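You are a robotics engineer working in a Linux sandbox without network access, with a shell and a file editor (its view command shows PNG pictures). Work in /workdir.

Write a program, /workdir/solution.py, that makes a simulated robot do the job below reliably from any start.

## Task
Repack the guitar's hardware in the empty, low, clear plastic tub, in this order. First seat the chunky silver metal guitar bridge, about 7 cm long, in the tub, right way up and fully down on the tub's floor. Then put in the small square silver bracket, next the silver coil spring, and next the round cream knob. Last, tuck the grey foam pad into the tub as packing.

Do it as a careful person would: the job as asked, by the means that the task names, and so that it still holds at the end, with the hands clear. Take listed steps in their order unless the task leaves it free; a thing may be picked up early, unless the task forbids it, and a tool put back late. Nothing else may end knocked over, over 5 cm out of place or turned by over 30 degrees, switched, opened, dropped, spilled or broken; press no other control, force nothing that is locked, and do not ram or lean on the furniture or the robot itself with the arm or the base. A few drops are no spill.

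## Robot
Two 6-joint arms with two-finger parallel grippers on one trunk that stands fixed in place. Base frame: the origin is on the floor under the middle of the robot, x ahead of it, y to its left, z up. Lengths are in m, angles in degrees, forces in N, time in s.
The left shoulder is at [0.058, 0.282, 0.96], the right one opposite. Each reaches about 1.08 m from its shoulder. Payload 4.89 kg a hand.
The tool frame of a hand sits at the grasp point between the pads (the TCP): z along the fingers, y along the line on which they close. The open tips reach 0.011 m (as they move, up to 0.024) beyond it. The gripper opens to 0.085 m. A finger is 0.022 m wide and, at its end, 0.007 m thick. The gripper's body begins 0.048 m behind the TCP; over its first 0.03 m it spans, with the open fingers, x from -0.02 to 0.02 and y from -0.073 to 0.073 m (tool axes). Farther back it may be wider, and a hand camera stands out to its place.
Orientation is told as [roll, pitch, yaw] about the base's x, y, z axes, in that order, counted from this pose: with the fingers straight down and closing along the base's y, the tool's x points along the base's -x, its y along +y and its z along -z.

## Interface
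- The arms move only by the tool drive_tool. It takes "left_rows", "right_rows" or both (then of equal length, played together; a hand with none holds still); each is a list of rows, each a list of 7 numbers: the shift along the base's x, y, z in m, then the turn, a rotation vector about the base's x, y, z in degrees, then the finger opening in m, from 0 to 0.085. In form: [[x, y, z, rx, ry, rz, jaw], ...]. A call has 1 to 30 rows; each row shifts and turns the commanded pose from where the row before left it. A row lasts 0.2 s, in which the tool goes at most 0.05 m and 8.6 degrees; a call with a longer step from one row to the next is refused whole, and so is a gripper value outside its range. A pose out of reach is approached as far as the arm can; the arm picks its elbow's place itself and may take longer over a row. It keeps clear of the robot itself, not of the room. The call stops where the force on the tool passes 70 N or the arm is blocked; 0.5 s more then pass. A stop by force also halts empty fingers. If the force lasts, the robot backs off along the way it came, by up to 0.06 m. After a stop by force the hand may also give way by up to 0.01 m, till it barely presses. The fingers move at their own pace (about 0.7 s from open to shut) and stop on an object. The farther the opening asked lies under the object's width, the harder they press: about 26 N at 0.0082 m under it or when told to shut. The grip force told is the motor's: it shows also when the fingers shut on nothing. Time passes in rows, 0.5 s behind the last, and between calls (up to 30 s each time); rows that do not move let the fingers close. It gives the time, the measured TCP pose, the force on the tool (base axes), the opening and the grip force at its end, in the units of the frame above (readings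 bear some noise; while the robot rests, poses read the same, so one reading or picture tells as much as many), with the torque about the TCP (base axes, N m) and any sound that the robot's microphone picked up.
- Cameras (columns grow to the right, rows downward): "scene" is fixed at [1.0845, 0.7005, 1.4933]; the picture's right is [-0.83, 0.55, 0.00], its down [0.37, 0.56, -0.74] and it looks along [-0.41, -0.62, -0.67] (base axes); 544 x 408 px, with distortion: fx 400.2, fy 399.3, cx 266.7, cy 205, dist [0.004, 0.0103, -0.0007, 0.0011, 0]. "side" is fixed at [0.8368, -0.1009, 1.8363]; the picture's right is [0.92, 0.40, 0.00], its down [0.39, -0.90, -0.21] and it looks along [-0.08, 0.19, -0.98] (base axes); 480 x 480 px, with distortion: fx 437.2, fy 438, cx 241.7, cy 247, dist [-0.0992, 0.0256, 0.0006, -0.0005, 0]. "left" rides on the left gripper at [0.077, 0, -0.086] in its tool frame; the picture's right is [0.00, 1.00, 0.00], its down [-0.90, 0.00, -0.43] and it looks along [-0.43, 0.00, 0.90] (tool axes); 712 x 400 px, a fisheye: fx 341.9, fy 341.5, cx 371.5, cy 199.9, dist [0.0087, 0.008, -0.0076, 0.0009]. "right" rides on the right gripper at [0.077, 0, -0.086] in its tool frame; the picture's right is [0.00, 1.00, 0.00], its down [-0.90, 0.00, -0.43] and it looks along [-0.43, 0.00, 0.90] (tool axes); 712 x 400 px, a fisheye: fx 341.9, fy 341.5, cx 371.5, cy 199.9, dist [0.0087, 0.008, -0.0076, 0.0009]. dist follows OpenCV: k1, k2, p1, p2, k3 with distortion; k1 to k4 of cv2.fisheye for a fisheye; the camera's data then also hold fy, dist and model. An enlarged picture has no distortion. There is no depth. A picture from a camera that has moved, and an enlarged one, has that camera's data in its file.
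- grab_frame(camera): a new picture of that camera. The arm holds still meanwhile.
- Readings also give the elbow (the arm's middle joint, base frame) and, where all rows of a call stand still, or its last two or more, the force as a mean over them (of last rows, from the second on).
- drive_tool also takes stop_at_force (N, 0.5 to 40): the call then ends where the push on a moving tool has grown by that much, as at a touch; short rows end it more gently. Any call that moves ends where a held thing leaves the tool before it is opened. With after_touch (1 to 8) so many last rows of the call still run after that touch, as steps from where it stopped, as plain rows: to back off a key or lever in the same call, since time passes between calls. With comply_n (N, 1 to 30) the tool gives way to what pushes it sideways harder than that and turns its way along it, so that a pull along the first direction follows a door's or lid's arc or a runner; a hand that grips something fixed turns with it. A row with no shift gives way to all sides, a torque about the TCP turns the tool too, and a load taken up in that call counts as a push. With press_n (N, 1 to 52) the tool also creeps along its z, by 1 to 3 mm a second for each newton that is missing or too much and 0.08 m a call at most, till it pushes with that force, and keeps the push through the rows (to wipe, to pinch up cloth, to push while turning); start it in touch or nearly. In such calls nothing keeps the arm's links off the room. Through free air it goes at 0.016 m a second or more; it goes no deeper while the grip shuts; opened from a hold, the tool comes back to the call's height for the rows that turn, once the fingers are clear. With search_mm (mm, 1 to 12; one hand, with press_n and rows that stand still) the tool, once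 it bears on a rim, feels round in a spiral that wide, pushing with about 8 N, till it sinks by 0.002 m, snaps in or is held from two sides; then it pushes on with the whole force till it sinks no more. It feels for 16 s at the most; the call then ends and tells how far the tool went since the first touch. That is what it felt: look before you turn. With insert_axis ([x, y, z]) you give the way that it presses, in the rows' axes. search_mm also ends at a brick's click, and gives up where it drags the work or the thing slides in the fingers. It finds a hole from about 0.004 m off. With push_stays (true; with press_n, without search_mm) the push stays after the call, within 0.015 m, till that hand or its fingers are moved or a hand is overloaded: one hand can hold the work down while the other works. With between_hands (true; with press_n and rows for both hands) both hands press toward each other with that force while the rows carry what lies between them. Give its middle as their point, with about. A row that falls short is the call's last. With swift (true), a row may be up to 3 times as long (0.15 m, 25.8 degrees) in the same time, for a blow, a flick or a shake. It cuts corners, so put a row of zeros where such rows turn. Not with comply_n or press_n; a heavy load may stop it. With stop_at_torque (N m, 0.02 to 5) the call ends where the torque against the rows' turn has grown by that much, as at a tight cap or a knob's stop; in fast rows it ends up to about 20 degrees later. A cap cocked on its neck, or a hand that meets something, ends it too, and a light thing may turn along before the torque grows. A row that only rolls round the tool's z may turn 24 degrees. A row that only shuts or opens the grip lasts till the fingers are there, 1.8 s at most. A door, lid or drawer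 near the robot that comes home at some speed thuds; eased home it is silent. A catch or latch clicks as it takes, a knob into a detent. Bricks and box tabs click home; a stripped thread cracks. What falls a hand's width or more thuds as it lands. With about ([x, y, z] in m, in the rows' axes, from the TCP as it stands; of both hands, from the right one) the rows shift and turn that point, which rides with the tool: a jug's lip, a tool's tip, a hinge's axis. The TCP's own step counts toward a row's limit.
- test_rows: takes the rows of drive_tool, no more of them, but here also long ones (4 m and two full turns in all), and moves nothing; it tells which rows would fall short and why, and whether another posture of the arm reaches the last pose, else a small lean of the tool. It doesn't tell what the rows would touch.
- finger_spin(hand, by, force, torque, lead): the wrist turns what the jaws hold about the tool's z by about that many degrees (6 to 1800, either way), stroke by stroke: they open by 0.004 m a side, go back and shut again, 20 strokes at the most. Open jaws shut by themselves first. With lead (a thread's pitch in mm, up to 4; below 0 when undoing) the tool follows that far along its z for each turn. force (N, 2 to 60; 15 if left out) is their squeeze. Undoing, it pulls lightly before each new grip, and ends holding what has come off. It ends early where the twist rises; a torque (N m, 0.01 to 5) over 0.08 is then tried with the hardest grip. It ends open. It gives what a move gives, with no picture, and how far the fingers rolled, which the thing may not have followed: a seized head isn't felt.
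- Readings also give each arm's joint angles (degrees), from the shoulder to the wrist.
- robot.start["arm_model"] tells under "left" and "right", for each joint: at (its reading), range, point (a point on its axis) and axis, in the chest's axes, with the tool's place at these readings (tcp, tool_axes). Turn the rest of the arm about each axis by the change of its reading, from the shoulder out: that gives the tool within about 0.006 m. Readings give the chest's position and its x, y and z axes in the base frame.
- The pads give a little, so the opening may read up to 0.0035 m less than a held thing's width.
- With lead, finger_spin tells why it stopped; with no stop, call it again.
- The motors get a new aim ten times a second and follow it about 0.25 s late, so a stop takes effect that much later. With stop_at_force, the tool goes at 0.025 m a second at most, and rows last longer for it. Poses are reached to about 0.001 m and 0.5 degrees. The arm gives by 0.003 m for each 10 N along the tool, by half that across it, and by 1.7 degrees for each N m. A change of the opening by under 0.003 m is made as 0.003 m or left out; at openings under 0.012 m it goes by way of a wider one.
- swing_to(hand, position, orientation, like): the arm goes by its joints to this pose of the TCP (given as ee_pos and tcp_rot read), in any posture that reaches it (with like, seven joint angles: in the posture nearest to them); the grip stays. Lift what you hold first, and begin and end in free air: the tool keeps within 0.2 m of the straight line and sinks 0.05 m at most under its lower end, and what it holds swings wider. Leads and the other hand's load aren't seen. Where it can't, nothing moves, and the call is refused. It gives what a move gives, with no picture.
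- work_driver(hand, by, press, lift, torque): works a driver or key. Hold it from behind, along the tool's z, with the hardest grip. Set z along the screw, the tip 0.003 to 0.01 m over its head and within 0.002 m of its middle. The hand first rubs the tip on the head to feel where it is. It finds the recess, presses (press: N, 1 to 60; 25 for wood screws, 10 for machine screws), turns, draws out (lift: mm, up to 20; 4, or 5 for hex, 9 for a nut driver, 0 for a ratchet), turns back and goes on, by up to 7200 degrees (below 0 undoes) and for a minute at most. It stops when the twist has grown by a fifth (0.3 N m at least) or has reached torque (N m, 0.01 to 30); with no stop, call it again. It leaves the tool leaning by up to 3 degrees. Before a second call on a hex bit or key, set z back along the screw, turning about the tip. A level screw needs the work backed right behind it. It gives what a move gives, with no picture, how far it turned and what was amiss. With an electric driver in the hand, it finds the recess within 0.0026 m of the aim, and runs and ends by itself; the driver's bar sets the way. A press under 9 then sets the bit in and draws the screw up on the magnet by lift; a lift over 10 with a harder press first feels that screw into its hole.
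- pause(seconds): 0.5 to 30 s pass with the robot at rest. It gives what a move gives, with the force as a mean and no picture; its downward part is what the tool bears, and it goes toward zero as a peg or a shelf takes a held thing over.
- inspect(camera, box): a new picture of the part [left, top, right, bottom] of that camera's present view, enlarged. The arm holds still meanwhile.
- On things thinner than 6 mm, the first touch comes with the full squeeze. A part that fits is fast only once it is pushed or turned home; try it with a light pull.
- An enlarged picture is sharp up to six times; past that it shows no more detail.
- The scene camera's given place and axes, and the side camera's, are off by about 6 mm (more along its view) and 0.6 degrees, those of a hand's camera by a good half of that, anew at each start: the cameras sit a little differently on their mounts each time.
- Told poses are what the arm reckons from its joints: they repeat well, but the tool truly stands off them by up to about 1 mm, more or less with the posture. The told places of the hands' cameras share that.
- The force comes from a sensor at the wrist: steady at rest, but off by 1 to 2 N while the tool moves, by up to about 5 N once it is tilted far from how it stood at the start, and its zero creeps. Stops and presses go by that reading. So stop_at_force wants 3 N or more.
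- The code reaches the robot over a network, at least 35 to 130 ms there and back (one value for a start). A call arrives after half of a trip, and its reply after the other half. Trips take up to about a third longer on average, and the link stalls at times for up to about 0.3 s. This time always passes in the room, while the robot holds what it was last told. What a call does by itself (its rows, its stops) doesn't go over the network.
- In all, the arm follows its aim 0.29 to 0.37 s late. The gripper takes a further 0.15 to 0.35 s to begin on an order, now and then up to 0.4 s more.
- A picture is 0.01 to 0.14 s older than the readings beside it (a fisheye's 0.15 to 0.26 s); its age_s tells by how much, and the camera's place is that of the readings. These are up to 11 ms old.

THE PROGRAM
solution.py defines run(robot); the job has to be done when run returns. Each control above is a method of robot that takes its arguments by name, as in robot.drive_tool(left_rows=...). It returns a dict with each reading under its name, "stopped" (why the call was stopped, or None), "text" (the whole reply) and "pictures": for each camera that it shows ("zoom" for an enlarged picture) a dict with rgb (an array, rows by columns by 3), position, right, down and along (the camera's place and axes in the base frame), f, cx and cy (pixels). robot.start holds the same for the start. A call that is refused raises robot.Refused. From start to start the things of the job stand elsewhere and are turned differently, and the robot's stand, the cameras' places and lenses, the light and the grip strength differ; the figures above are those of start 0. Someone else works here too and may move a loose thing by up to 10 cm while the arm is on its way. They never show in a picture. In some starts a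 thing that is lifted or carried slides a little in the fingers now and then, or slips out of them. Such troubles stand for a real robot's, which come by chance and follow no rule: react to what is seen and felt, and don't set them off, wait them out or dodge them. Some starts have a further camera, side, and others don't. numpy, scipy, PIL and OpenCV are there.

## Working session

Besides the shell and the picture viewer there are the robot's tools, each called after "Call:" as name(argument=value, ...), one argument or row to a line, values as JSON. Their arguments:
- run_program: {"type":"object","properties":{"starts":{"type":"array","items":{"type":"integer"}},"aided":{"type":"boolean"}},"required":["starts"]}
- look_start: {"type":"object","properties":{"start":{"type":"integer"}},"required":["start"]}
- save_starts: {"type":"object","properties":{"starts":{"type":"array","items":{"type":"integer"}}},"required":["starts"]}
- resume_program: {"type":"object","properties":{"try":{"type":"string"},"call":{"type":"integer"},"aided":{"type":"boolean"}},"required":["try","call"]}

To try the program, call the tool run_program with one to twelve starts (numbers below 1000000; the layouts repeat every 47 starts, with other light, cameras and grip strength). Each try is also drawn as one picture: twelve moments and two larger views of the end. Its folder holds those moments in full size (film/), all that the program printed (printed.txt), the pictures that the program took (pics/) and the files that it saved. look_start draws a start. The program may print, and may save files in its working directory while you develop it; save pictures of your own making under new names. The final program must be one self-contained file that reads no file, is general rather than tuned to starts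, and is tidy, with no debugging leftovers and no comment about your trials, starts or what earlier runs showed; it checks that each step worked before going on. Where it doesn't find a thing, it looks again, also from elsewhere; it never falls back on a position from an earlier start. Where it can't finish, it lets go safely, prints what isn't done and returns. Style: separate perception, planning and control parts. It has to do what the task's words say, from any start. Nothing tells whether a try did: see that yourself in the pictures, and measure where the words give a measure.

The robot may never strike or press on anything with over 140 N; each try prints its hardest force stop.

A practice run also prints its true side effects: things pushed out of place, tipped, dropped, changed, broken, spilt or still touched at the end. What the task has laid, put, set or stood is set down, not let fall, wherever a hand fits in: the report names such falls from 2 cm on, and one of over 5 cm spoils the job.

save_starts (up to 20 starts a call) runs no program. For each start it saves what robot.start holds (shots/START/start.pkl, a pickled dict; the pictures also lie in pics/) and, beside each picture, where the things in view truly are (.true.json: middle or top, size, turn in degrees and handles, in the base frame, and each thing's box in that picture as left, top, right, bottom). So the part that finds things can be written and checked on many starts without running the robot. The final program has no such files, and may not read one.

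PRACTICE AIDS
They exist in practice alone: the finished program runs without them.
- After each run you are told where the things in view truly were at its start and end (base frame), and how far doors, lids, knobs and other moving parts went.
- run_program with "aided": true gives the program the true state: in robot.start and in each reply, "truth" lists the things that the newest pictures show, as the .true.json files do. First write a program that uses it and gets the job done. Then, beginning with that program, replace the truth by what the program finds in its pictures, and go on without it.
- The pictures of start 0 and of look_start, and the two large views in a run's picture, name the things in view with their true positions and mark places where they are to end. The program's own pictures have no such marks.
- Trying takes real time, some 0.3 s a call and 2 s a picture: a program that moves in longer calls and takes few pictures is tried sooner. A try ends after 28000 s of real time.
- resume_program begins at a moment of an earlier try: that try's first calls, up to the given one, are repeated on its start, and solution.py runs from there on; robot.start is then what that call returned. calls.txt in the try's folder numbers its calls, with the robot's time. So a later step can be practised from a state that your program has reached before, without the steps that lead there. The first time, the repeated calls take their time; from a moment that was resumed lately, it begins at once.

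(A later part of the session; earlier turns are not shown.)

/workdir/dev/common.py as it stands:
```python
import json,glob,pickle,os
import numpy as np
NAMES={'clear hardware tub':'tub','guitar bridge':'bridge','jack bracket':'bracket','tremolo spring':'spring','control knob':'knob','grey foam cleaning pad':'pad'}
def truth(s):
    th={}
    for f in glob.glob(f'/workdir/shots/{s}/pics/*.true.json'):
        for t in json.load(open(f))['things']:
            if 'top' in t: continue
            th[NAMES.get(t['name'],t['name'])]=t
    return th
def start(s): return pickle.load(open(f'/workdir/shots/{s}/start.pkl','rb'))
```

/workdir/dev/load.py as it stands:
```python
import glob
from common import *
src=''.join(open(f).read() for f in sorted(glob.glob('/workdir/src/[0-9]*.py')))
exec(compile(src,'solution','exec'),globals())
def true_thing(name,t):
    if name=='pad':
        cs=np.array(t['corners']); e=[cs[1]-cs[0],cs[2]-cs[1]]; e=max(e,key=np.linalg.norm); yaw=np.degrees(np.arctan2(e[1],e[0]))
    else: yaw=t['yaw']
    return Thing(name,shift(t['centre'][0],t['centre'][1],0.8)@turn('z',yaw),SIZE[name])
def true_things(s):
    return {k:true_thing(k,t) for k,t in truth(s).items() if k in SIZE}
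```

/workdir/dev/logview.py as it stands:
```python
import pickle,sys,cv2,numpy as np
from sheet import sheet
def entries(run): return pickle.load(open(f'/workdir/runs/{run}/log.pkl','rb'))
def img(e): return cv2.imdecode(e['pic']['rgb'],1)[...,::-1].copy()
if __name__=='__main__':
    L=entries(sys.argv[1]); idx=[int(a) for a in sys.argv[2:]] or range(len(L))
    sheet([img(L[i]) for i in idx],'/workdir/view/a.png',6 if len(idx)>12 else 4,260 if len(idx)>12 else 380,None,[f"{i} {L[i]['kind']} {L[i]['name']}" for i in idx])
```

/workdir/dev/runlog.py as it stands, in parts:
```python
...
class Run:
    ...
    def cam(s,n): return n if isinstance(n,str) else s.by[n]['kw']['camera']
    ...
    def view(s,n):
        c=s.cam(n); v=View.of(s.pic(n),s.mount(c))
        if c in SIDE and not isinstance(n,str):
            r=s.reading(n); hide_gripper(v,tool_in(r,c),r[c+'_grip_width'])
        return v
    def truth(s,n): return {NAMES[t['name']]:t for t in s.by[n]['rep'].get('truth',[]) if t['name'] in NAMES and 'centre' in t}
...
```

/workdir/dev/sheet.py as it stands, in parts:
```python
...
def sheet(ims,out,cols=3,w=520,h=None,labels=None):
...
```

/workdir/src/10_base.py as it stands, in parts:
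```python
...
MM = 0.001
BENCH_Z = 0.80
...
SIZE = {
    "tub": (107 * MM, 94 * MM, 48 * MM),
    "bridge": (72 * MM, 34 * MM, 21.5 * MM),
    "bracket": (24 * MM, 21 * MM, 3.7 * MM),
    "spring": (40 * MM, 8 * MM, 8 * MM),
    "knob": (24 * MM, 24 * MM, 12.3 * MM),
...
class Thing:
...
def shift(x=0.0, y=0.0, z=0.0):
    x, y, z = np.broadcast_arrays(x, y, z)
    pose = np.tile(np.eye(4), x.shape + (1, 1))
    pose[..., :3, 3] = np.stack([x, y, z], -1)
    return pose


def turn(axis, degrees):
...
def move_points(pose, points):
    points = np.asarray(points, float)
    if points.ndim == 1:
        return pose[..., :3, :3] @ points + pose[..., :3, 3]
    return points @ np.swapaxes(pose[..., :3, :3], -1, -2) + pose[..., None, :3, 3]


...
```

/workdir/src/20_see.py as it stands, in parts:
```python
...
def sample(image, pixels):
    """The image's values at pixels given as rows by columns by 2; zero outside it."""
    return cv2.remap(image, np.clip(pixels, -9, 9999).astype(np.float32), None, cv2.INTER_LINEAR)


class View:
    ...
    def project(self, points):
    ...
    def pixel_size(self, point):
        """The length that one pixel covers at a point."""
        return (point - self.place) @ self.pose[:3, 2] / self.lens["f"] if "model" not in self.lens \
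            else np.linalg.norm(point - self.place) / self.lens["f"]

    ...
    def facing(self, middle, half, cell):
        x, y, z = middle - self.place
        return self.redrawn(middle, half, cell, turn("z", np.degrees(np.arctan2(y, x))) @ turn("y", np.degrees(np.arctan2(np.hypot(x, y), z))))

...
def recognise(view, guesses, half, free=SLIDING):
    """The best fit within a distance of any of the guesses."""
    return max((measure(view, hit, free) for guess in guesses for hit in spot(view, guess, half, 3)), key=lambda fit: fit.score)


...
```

View /workdir/runs/020_start132/film.png

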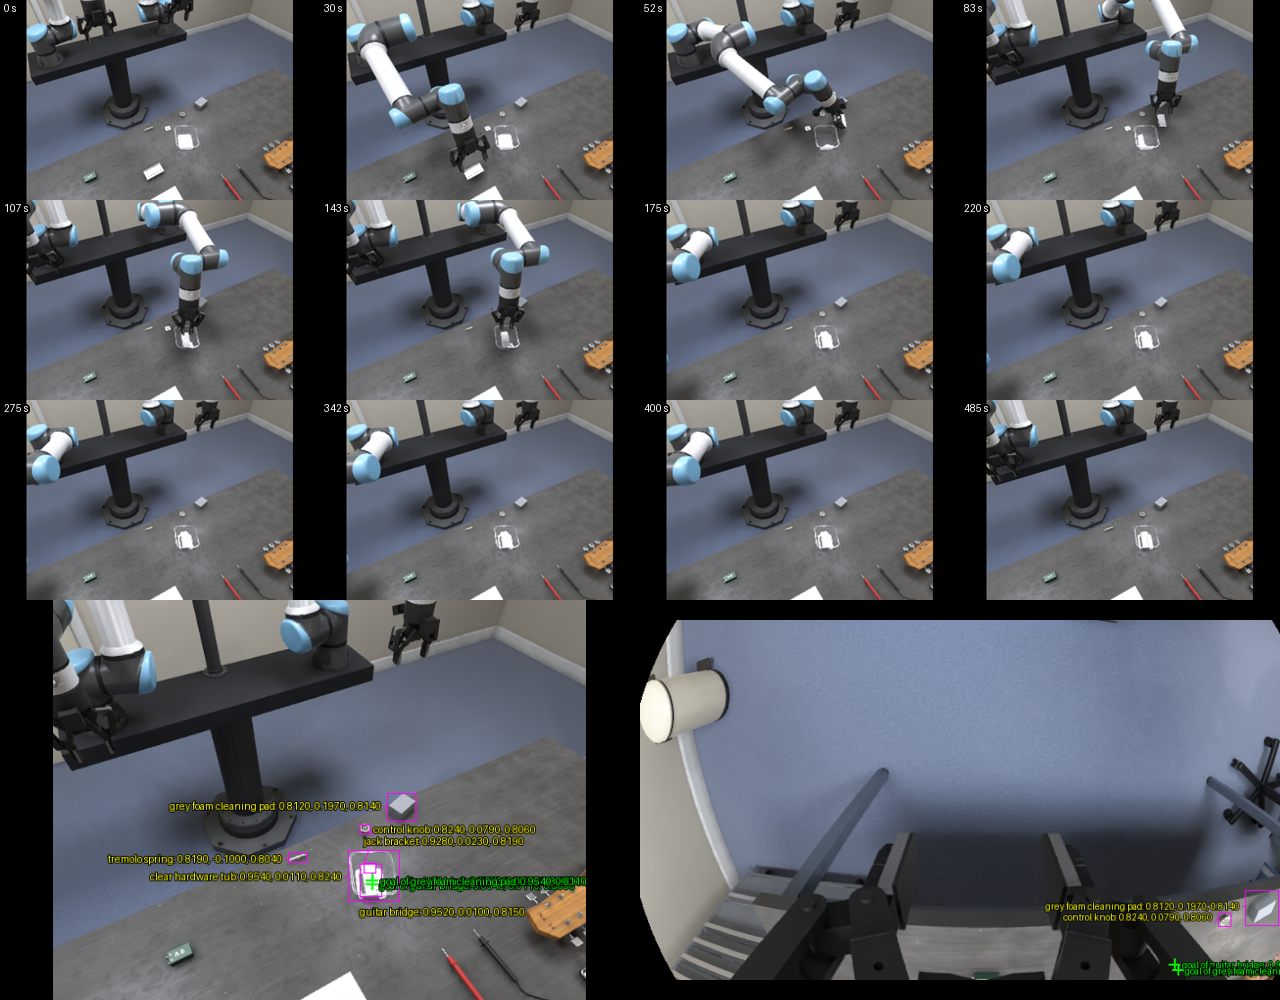

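```bash
cd /workdir/dev; python3 runlog.py 020_start132 side 6 62 64; cp ../view/a.png ../view/b.png; python3 runlog.py 020_start128 75 76 77 81 84 87; sed -n 145,250p ../src/20_see.py
```

```text
        return pose

    def score(self, view, pose, reach=1.5):
        """How much of the outline shows as an edge, from 0 to 1; what is hidden counts little."""
        offsets, clarity = self.probe(view, pose, reach)
        clear = sample(view.clear, self.trace(view, pose)[0][None])[0] > 0.99
        return np.sum(clarity * (np.abs(offsets) < reach)) / (clear.sum() + 0.15 * (~clear).sum())

    def search(self, view, pose, yaws, count):
        """The best places for the outline in a view from above: (pose, score) pairs, level with the given pose."""
        top = pose[:3, 3] + [0, 0, np.median(move_points(pose, self.points)[:, 2]) - pose[2, 3]]
        cell, origin = view.pixel_size(top), view.project(top)
        traces = [self.trace(view, shift(*pose[:3, 3]) @ turn("z", yaw) @ shift(*-pose[:3, 3]) @ pose) for yaw in yaws]
        half = int(max(np.abs(pixels - origin).max() for pixels, _ in traces)) + 2
        edges = cv2.copyMakeBorder(view.edges, half, half, half, half, cv2.BORDER_CONSTANT)
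        scores = []
        for pixels, normals in traces:
            stencil = np.zeros((2 * half + 1, 2 * half + 1, 2), np.float32)
            np.add.at(stencil, tuple(np.rint(pixels - origin + half).astype(int).T[::-1]), normals / len(normals))
            scores.append(cv2.matchTemplate(edges, stencil, cv2.TM_CCORR))
        best, which = np.max(scores, 0), np.argmax(scores, 0)
        rows, columns = np.nonzero(best == ndimage.maximum_filter(best, max(half // 2, 3)))
        hits = []
        for i in np.argsort(-best[rows, columns])[:count]:
            place = pose[:3, 3] + [cell * (columns[i] - origin[0]), cell * (origin[1] - rows[i]), 0]
            hits.append((shift(*place) @ turn("z", yaws[which[rows[i], columns[i]]]) @ shift(*-pose[:3, 3]) @ pose,
                         best[rows[i], columns[i]]))
        return hits


WAYS = np.diag([MM, MM, MM, 1, 1, 1])
SLIDING, SHIFTING, LEVEL = WAYS[[0, 1, 5]], WAYS[:3], WAYS[[0, 1, 2, 5]]


def circle(x, y, z, radius, spacing):
    """Points on a level circle, anticlockwise."""
    angles = np.linspace(0, 2 * np.pi, max(int(2 * np.pi * radius / spacing), 8) + 1)
    return np.stack([x + radius * np.cos(angles), y + radius * np.sin(angles), z + 0 * angles], -1)


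def finger_outline(opening):
    """The dark pads and their lighter side faces, as the hand's camera sees them."""
    pieces = [[(-11, 0.4, 34), (-11, 0.4, 3)], [(-8, 0.4, -0.4), (8, 0.4, -0.4)], [(11, 1.7, 2), (11, 1.7, 35)],
              [(11, 7, 35), (11, 7, 10)], [(11, 2, 37.4), (11, 6.5, 37.4)]]
    lines = [polyline([(x, opening / 2 / MM + y, tip_reach(opening) / MM - s) for x, y, s in piece], 1) * MM for piece in pieces]
    return Outline(*lines, *(line[::-1] * [1, -1, 1] for line in lines))


def calibrate_mount(picture, tool, opening):
    """How a hand's camera truly sits against its told place, from where its picture shows the fingers."""
    view, outline = View.of(picture), finger_outline(opening)
    offsets = np.array(list(product(range(-9, 10), range(-9, 10), range(-14, 15, 2)))) * MM @ view.pose[:3, :3].T
    seen = outline.fit(view, outline.best_of(view, shift(*offsets.T) @ tool), SHIFTING)
    if outline.score(view, seen) < 0.55:
        return np.eye(4)
    return np.linalg.inv(view.pose) @ tool @ np.linalg.inv(seen) @ view.pose


def bridge_outline(roll):
    """The bridge's plate and its string holes from the side that faces up, or else its lip and its block."""
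    x, y, z, top = SIZE["bridge"][0] / 2, SIZE["bridge"][1] / 2, PLATE_TOP + 0.5 * MM, SIZE["bridge"][2] - 0.5 * MM
    holes = [circle(10.75 * MM * i, -9 * MM, 0, 1.75 * MM, MM) for i in np.arange(-2.5, 3)]
    if roll == UPTURNED:
        lines = [rounded_rectangle(2 * x, 2 * y, MM, BLOCK[2], 4 * MM)[::-1], *holes]
    elif roll == ON_ITS_SIDE:
        lip = [(-35.6, 17, 22), (35.6, 17, 22), (35.6, 17, 11.2), (-35.6, 17, 11.2), (-35.6, 17, 22)]
        block = [(32.4, 13, 6), (32.4, 13, 0), (-32.4, 13, 0), (-32.4, 13, 6)]
        lines = [polyline(face, 1.5) * MM for face in (lip, block)]
    else:  # lying on its lip, the upper edge that stands out is that of the plate's underside
        edge = BLOCK[2] if roll else z
        sides = [[(-x, y - 5 * MM, z), (-x, -y, z)], [(-x, -y, edge), (x, -y, edge)],
                 [(x, -y, z), (x, y - 5 * MM, z)], [(x, y, top), (-x, y, top)]]
        lines = [polyline(side, 1.5 * MM) for side in sides] + [hole[::-1] + [0, 0, z] for hole in holes]
    return Outline(*(move_points(rolled(roll), line) for line in lines))


def outline_of(thing):
    """The edges of a thing as it lies, seen from above."""
    name, (length, width, height) = thing.name, thing.size
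    if name == "tub":
        outer = rounded_rectangle(105.9 * MM, 92.4 * MM, 19.9 * MM, 47.5 * MM, 2 * MM)
        inner = rounded_rectangle(98.9 * MM, 85.3 * MM, 17.6 * MM, 47.5 * MM, 2 * MM)
        return Outline((outer, 0.8 * MM), (inner[::-1], 0.5 * MM))
    if name == "bridge":
        return bridge_outline(thing.roll)
    if name == "bracket":
        return Outline(rounded_rectangle(length, width, 2.7 * MM, height, MM), circle(0, 0, height, 3.5 * MM, 0.7 * MM)[::-1])
    if name == "knob":
        return Outline(circle(0, 0, height, 12.1 * MM, 1.2 * MM), circle(0, 0, height, 8.7 * MM, 1.2 * MM)[::-1],
                       circle(0, 0, height - MM, 4.35 * MM, 1.2 * MM), circle(0, 0, height - MM, 2.7 * MM, 1.2 * MM)[::-1])
    if name == "spring":
        axis = polyline([(-length / 2, 0, height / 2), (length / 2, 0, height / 2)], 1.2 * MM)
        end = polyline([(length / 2, -2 * MM, height / 2), (length / 2, 2 * MM, height / 2)], 0.8 * MM)
        return Outline((axis, 3.3 * MM), (axis[::-1], 3.3 * MM), (end, MM), (end * [-1, -1, 1], MM))
    return Outline(rounded_rectangle(length, width, 1.7 * MM, height, 1.5 * MM))


# For each thing: the size of a pixel at which it is best measured, the turn after which it looks the same,
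# and the score from which a fit is believed.
DETAIL = {"tub": 0.6 * MM, "bridge": 0.5 * MM, "bracket": 0.4 * MM, "spring": 1.0 * MM, "knob": 0.4 * MM, "pad": 0.9 * MM}
SYMMETRY = {"tub": 180, "bridge": 360, "bracket": 180, "spring": 180, "knob": 0, "pad": 180}
SURE = {"tub": 0.5, "bridge": 0.6, "bracket": 0.7, "spring": 0.55, "knob": 0.6, "pad": 0.6}


def spot(view, thing, half, count):
    """Rough places, best first, where a view may show the thing, within a rectangle round its present pose."""
```

View /workdir/view/b.png

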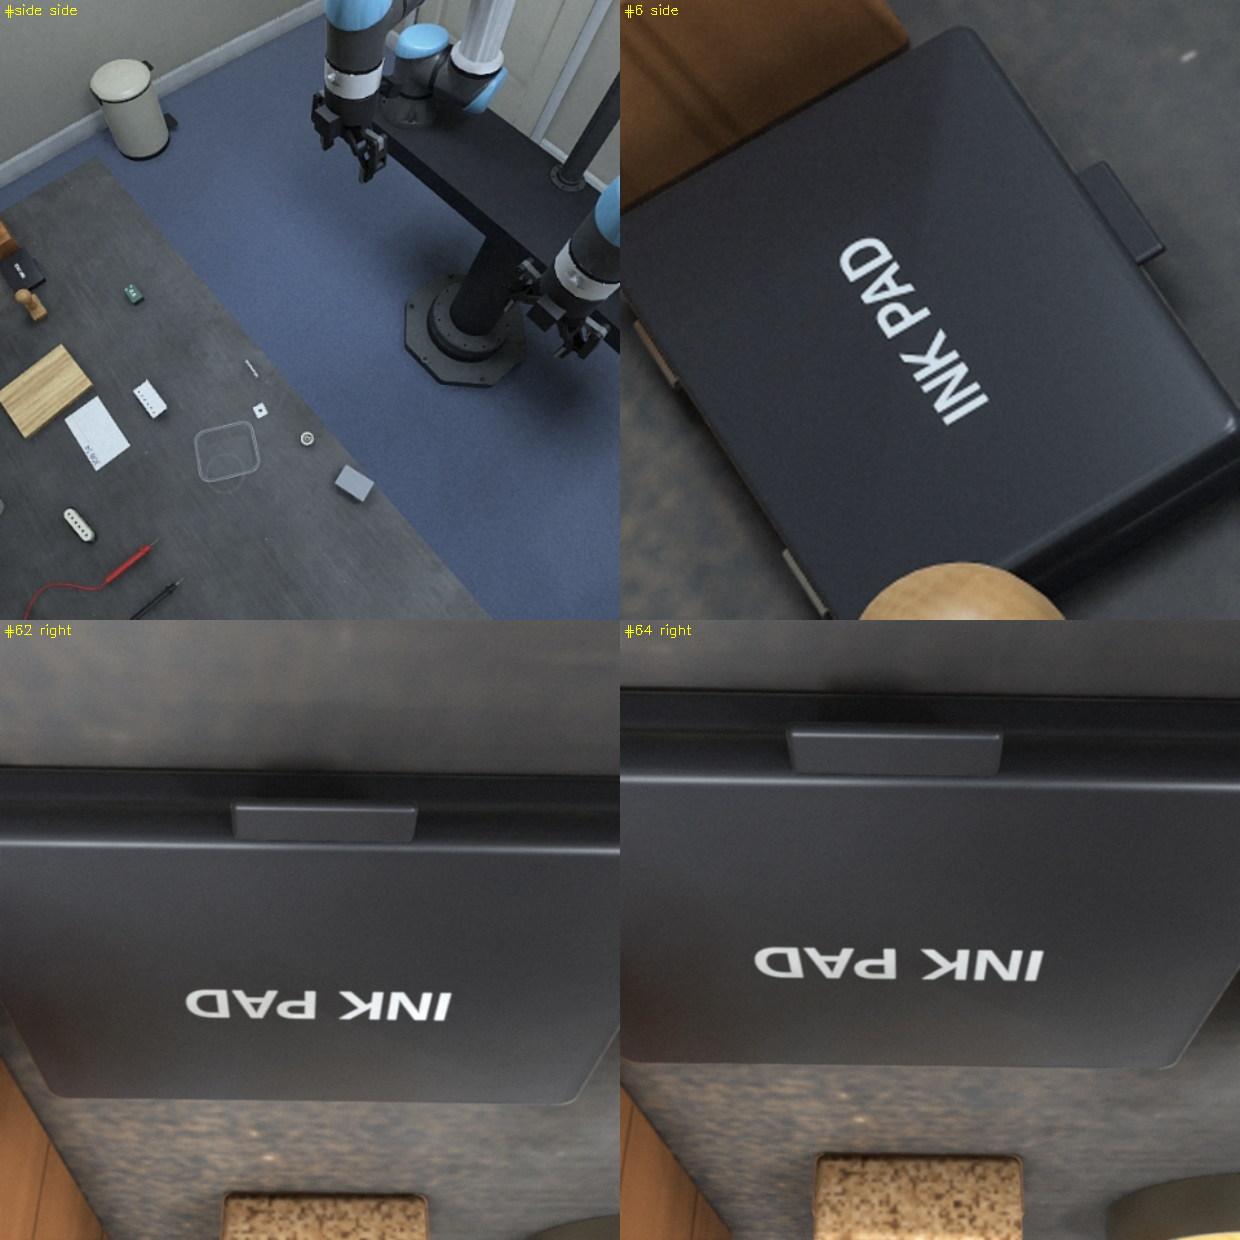

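View /workdir/view/a.png

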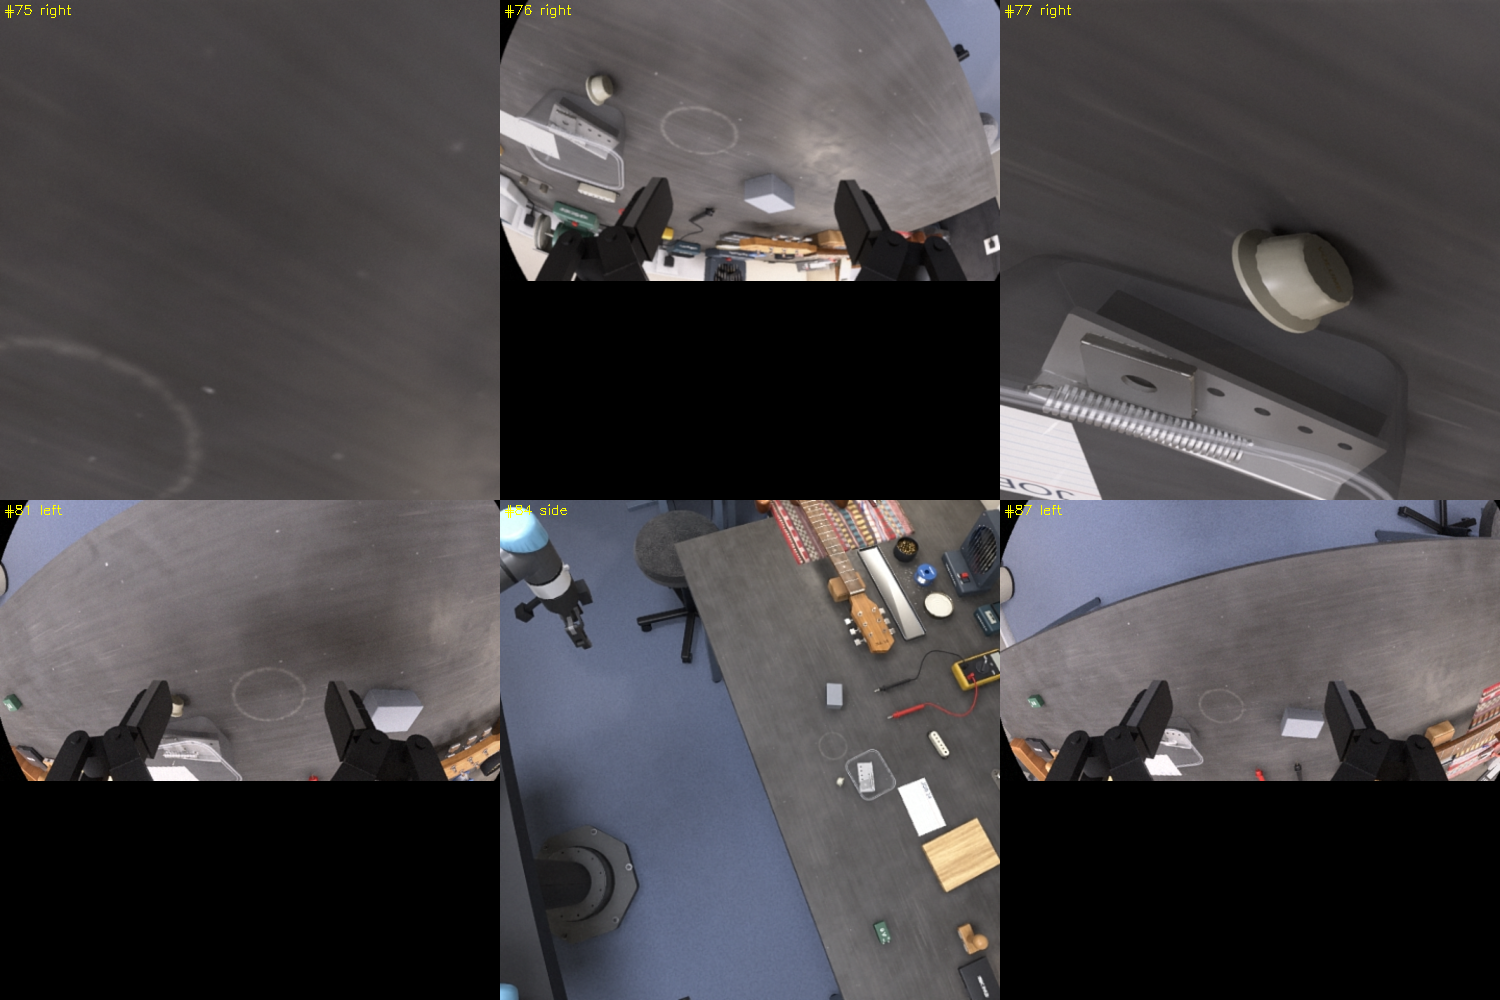

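```bash
cd /workdir/dev; ls; ls ../runs | sed 's/_start.*//' | uniq -c | tr '\n' ' '; cat vw.py | head -40; cat topple.py inject.py; sed -n 124,146p ../src/20_see.py
```

```text
aided_eyes.py
bare.py
build.sh
c2.py
close1.py
close2.py
coarse.py
colour.py
common.py
data.py
e1.py
e2.py
e3.py
ed.py
explore_head.py
fing.py
fing2.py
fing3.py
fing4.py
geo0.py
geo1.py
grips.py
in1.py
in2.py
in3.py
in4.py
inject.py
load.py
logview.py
meas.py
noside.py
plantest.py
quiet.py
r2.py
r3.py
r4.py
reach.py
resume.py
runlog.py
scores.py
sheet.py
slips.py
spy.py
sum2.py
survey.py
t1.py
t10.py
t11.py
t12.py
t13.py
t14.py
t15.py
t2.py
t3.py
t4.py
t5.py
t6.py
t7.py
t8.py
t9.py
tools_summary.py
topple.py
vw.py
      1 004       1 005       1 006       1 007       2 008       6 009       4 010      12 011      12 012       8 013       3 014       1 015       1 016       8 017      12 018      12 019      12 020 from load import *
from logview import entries,img
from sheet import sheet
class V:
    def __init__(s,p,T=np.eye(4)):
        s.p=p; s.rgb=p['rgb'] if p['rgb'].ndim==3 else cv2.imdecode(p['rgb'],1)
        s.pose=shift(*p['position']); s.pose[:3,:3]=Rotation.from_matrix(np.array([p['right'],p['down'],p['along']]).T).as_matrix()
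    def project(s,P):
        p=s.p; q=(P-s.pose[:3,3])@s.pose[:3,:3]; x,y=q[...,0]/q[...,2],q[...,1]/q[...,2]; r2=x*x+y*y
        if p.get('model')=='fisheye':
            r=np.sqrt(r2); t=np.arctan(r); k=p['dist']; g=t*(1+k[0]*t**2+k[1]*t**4+k[2]*t**6+k[3]*t**8)/r; x,y=x*g,y*g
        elif 'dist' in p:
            k=p['dist']; g=1+k[0]*r2+k[1]*r2**2+k[4]*r2**3; x,y=x*g+2*k[2]*x*y+k[3]*(r2+2*x*x),y*g+k[2]*(r2+2*y*y)+2*k[3]*x*y
        return np.stack([p['f']*x+p['cx'],p.get('fy',p['f'])*y+p['cy']],-1)
def toolpose(r,h):
    T=shift(*r[h+'_ee_pos']); T[:3,:3]=Rotation.from_euler('xyz',r[h+'_tcp_rot'],degrees=True).as_matrix(); return T@FINGERS_DOWN
def overlay(v,P,box=None,k=4,gamma=0.6,col=(0,255,0)):
    im=(255*(v.rgb[...,::-1]/255.)**gamma).astype(np.uint8); u=v.project(P)
    if box is None: box=[int(max(u[:,0].min()-15,0)),int(max(u[:,1].min()-15,0)),int(u[:,0].max()+15),int(u[:,1].max()+15)]
    im=cv2.resize(im[box[1]:box[3],box[0]:box[2]],None,fx=k,fy=k,interpolation=cv2.INTER_CUBIC)
    for a in (u-box[:2]+.5)*k-.5: cv2.circle(im,(int(a[0]*16),int(a[1]*16)),12,col,-1,cv2.LINE_AA,4)
    return im
def draw(v,o,T,k=2,pad=20,gamma=0.7,reach=1.5,box=None):
    u,n=o.trace(v,T); off,cl=o.probe(v,T,reach); H,W=v.rgb.shape[:2]
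    if box is None: box=[int(np.clip(a,0,m)) for a,m in zip((u[:,0].min()-pad,u[:,1].min()-pad,u[:,0].max()+pad,u[:,1].max()+pad),(W-2,H-2,W,H))]
    im=(255*(v.rgb[...,::-1]/255.)**gamma*(0.6+0.4*v.clear[...,None])).astype(np.uint8)[box[1]:max(box[3],box[1]+2),box[0]:max(box[2],box[0]+2)]
    if k>20: k=k/max(im.shape[:2])
    im=cv2.resize(im,None,fx=k,fy=k,interpolation=cv2.INTER_CUBIC)
    for a,f,c in zip((u-box[:2]+.5)*k-.5,off,cl): cv2.circle(im,(int(a[0]*16),int(a[1]*16)),12,(0,255,0) if c>.5 and abs(f)<reach else (0,0,255),-1,cv2.LINE_AA,4)
    return im

_pack_all = Job.pack_all
def _pack_all_toppled(self):
    roll = int(np.random.default_rng().choice([72, -72, 72]))
    try:
        b = self.locate("bridge"); s = self.bench_seating(b, "left")
        s.seats = s.seats @ rolled(roll)
        t = best_transfer([p for p in self.picks_for(b) if p.grip.width > 0.06], s)
        self.set_down(self.take(t.pick), t.drop, 0.008)
    except Trouble as e: print("TOPPLE trouble", e)
    print("TOPPLED", roll)
    _pack_all(self)
Job.pack_all = _pack_all_toppled


_INJECT = dict(bridge=1, bracket=1, spring=1, knob=2, pad=1)
_rng = np.random.default_rng()
_put_in = Job.put_in
def _put_in_dropping(self, arm, drop):
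    name = arm.held.name
    if _INJECT.get(name, 0) > 0:
        _INJECT[name] -= 1
        route = plan_route(arm.hand, arm.pose, arm.hover_over(drop.tool), arm.points, arm.safe_height)
        rows = arm._rows(arm.pose, route, 0.03)
        ends = arm.pose[:3, 3] + np.cumsum(np.array(rows)[:, :3], 0) + (arm.in_hand.middle - arm.pose[:3, 3])
        want = _rng.uniform(0.02, 0.075) if name == "bridge" else _rng.uniform(0.03, 0.13)
        k = int(np.argmin(np.abs(np.linalg.norm(ends[:, :2] - self.tub.place[:2], axis=1) - want)))
        print(f"INJECT {name} at {want:.3f} row {k}/{len(rows)}")
        rows = [r if i < k else r[:6] + [min(arm.grip.width + 0.008, 0.085)] for i, r in enumerate(rows[:k + 5])]
        rows += [[0.0] * 6 + rows[-1][6:]] * 3
        for i in range(0, len(rows), 30): arm._drive(rows[i:i + 30])
        arm._drive(arm._still(3))
        for cam in ('scene',):
            v = self.eyes.enlarged(cam, self.tub.middle, 0.14)
        t = _Spy.me.T; print("LANDED", name, t[name], 'TUB', t['tub']['centre'], t['tub'].get('size'))
        arm.check_hold()
    return _put_in(self, arm, drop)
Job.put_in = _put_in_dropping
STEPS_PER_THING = 30
        merit = ((here > before) & (here >= after)) * clarity[:, 1:-1] * np.exp(-0.5 * (steps[1:-1] / reach) ** 2)
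        rows, best = np.arange(len(pixels)), merit.argmax(1)
        between = (after - before)[rows, best] / np.maximum(2 * (2 * here - before - after)[rows, best], 1e-6)
        return steps[best + 1] + 0.5 * np.clip(between, -0.5, 0.5), np.where(merit.any(1), clarity[rows, best + 1], 0)

    def fit(self, view, pose, free, reaches=(4, 3, 2, 1.5)):
        """Moves the pose until the outline lies on the picture's edges.

        The rows of free are the ways in which it may move: a shift and a rotation vector, in its own frame.
        """
        for reach in reaches:
            pixels, normals = self.trace(view, pose)
            offsets, clarity = self.probe(view, pose, reach)
            effects = np.stack([np.sum((self.trace(view, pose @ nudge(way[:3], way[3:]))[0] - pixels) * normals, -1)
                                for way in free], -1)
            amounts = np.zeros(len(free))
            for spread in (reach, reach / 2, reach / 3, reach / 3):
                weighted = effects.T * clarity / (1 + ((effects @ amounts - offsets) / spread) ** 2)
                amounts = np.linalg.solve(weighted @ effects + 0.05 * np.eye(len(free)), weighted @ offsets)
            way = amounts @ free
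            pose = pose @ nudge(way[:3], way[3:])
        return pose
```

```bash
cd /workdir/dev; cat > coils.py <<'E'
from runlog import *
def waves(view,spring):
    x, y = np.meshgrid(np.linspace(-16, 16, 160), (-1.5, 0, 1.5))
    pixels = view.project(move_points(spring.pose, np.stack([x, y, 0 * x + 6], -1) * MM))
    shade = np.log(sample(view.rgb, pixels).mean(-1) + 10)
    return np.abs(np.fft.rfft((shade - shade.mean(1, keepdims=True)) * np.hanning(160))).mean(0) / 40
out=[]
for d in sorted(glob.glob('/workdir/runs/01[89]_*')+glob.glob('/workdir/runs/020_*')):
    R=Run(os.path.basename(d))
    for n in R.file:
        if R.by[n]['name']!='inspect': continue
        t=R.truth(n).get('spring')
        if not t or t['centre'][2]>0.8055: continue
        v=R.view(n); px=v.project(np.array(t['centre']))
        if np.abs(px/np.array(v.clear.shape[::-1])-0.5).max()>0.2: continue
        g=Thing('spring',shift(*t['centre'][:2],BENCH_Z)@turn('z',t['yaw']),SIZE['spring'])
        f=recognise(v,[g],0.02); w=waves(v,f)
        print(os.path.basename(d),n,R.cam(n),f'px{v.pixel_size(f.middle)*1e3:.2f} s{f.score:.2f} peak {w[18:25].max():.3f}@{w[18:25].argmax()+18} low {w[4:16].max():.3f} ratio {w[18:25].max()/w[4:16].max():.1f}',flush=True)
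R=Run('020_start132')
for n in (6,62,64,70,77):
    v=R.view(n); g=Thing('spring',shift(1.1,-.609,BENCH_Z)@turn('z',90),SIZE['spring']); f=recognise(v,[g],0.02); w=waves(v,f)
    print('INK',n,R.cam(n),f'px{v.pixel_size(f.middle)*1e3:.2f} s{f.score:.2f} peak {w[18:25].max():.3f}@{w[18:25].argmax()+18} low {w[4:16].max():.3f} ratio {w[18:25].max()/w[4:16].max():.1f}')
E
timeout 550 python3 coils.py | sed 's/_start/ /' | sort -k12 -n | awk 'NR<=45 || /INK/'
```

```text
INK 6 side px0.22 s0.70 peak 0.078@21 low 0.349 ratio 0.2
INK 62 right px0.17 s0.63 peak 0.065@20 low 0.329 ratio 0.2
INK 64 right px0.16 s0.62 peak 0.064@20 low 0.331 ratio 0.2
INK 70 right px0.16 s0.63 peak 0.065@20 low 0.310 ratio 0.2
INK 77 right px0.16 s0.63 peak 0.066@20 low 0.332 ratio 0.2
018 106 6 scene px0.29 s0.86 peak 0.041@21 low 0.026 ratio 1.6
018 113 6 scene px0.29 s0.87 peak 0.088@21 low 0.046 ratio 1.9
019 123 46 left px0.17 s0.93 peak 0.144@21 low 0.056 ratio 2.6
018 103 6 scene px0.29 s0.84 peak 0.080@21 low 0.024 ratio 3.4
020 133 6 side px0.25 s0.93 peak 0.136@21 low 0.040 ratio 3.4
018 105 44 right px0.16 s0.94 peak 0.066@20 low 0.018 ratio 3.7
019 125 60 left px0.15 s0.91 peak 0.043@20 low 0.012 ratio 3.7
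019 123 6 side px0.25 s0.92 peak 0.141@21 low 0.035 ratio 4.0
018 111 6 scene px0.28 s0.90 peak 0.152@21 low 0.034 ratio 4.5
018 104 6 scene px0.29 s0.89 peak 0.138@21 low 0.030 ratio 4.6
018 111 45 right px0.16 s0.92 peak 0.093@20 low 0.020 ratio 4.6
018 108 47 left px0.15 s0.95 peak 0.152@21 low 0.032 ratio 4.8
019 121 118 left px0.15 s0.94 peak 0.139@21 low 0.028 ratio 4.9
018 106 47 right px0.16 s0.94 peak 0.071@20 low 0.014 ratio 5.0
019 116 6 side px0.25 s0.90 peak 0.250@21 low 0.047 ratio 5.3
020 138 6 side px0.24 s0.86 peak 0.267@21 low 0.050 ratio 5.3
020 129 78 right px0.15 s0.88 peak 0.049@21 low 0.009 ratio 5.6
019 121 6 side px0.25 s0.88 peak 0.231@21 low 0.041 ratio 5.7
020 138 55 left px0.15 s0.93 peak 0.209@21 low 0.036 ratio 5.8
018 112 6 scene px0.28 s0.86 peak 0.086@21 low 0.015 ratio 5.9
020 135 46 left px0.15 s0.91 peak 0.212@21 low 0.036 ratio 5.9
020 127 6 side px0.24 s0.92 peak 0.140@21 low 0.023 ratio 6.0
018 112 48 left px0.15 s0.95 peak 0.248@21 low 0.040 ratio 6.1
019 122 6 side px0.25 s0.92 peak 0.258@21 low 0.042 ratio 6.1
020 127 43 right px0.15 s0.94 peak 0.238@21 low 0.039 ratio 6.1
020 135 6 side px0.25 s0.91 peak 0.235@21 low 0.038 ratio 6.2
020 134 46 left px0.16 s0.94 peak 0.083@21 low 0.013 ratio 6.3
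020 136 6 side px0.25 s0.94 peak 0.244@21 low 0.039 ratio 6.3
018 108 6 scene px0.27 s0.90 peak 0.177@21 low 0.027 ratio 6.6
020 133 42 right px0.15 s0.92 peak 0.131@20 low 0.020 ratio 6.6
019 122 96 left px0.15 s0.93 peak 0.243@21 low 0.036 ratio 6.8
019 119 6 side px0.25 s0.84 peak 0.180@21 low 0.025 ratio 7.1
020 137 66 right px0.16 s0.93 peak 0.106@21 low 0.014 ratio 7.6
019 115 6 side px0.25 s0.88 peak 0.251@21 low 0.032 ratio 7.8
020 134 6 side px0.24 s0.92 peak 0.234@21 low 0.030 ratio 7.8
019 120 6 side px0.25 s0.89 peak 0.282@21 low 0.036 ratio 7.9
019 115 76 right px0.16 s0.93 peak 0.257@20 low 0.032 ratio 8.1
020 136 82 left px0.15 s0.95 peak 0.287@21 low 0.035 ratio 8.3
018 107 46 left px0.15 s0.94 peak 0.233@21 low 0.027 ratio 8.6
019 125 47 left px0.15 s0.96 peak 0.091@20 low 0.011 ratio 8.6
```

```bash
cd /workdir/dev; cat > k1.py <<'E'
from runlog import *
R=Run('020_start128')
print(R.truth(77).get('knob'), R.truth(65).get('knob'))
v=R.view(77); t=R.truth(77)['knob']; c=np.array(t['centre'])
f=v.facing(c,0.02,0.00006); cv2.imwrite('../view/k0.png',(255*(f.rgb[...,::-1]/255)**.7).astype(np.uint8))
ims=[(255*(f.rgb[...,::-1]/255)**.7).astype(np.uint8)]
for n in (65,84,85):
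    v=R.view(n); t=R.truth(n).get('knob'); c=np.array(t['centre']); f=v.facing(c,0.02,0.00006); ims.append((255*(f.rgb[...,::-1]/255)**.7).astype(np.uint8)); print(n,v.place-c)
print(R.view(77).place-c)
sheet(ims,'../view/a.png',2,667,None,['77','65','84','85'])
E
python3 k1.py; cat load.py
```

```text
{'name': 'control knob', 'centre': [0.958, -0.063, 0.81], 'size': [0.024, 0.023, 0.012], 'yaw': 52.0, 'tilt': 76, 'foot_top_z': [0.792, 0.827]} {'name': 'control knob', 'centre': [0.818, 0.143, 0.806], 'size': [0.024, 0.023, 0.012], 'yaw': -66.0, 'tilt': 0, 'foot_top_z': [0.8, 0.812]}
65 [-0.1  -0.06  0.11]
84 [-0.29 -0.13  0.99]
85 [ 0.39 -0.14  0.76]
[-0.15  0.04  0.12]
import glob
from common import *
src=''.join(open(f).read() for f in sorted(glob.glob('/workdir/src/[0-9]*.py')))
exec(compile(src,'solution','exec'),globals())
def true_thing(name,t):
    if name=='pad':
        cs=np.array(t['corners']); e=[cs[1]-cs[0],cs[2]-cs[1]]; e=max(e,key=np.linalg.norm); yaw=np.degrees(np.arctan2(e[1],e[0]))
    else: yaw=t['yaw']
    return Thing(name,shift(t['centre'][0],t['centre'][1],0.8)@turn('z',yaw),SIZE[name])
def true_things(s):
    return {k:true_thing(k,t) for k,t in truth(s).items() if k in SIZE}
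```

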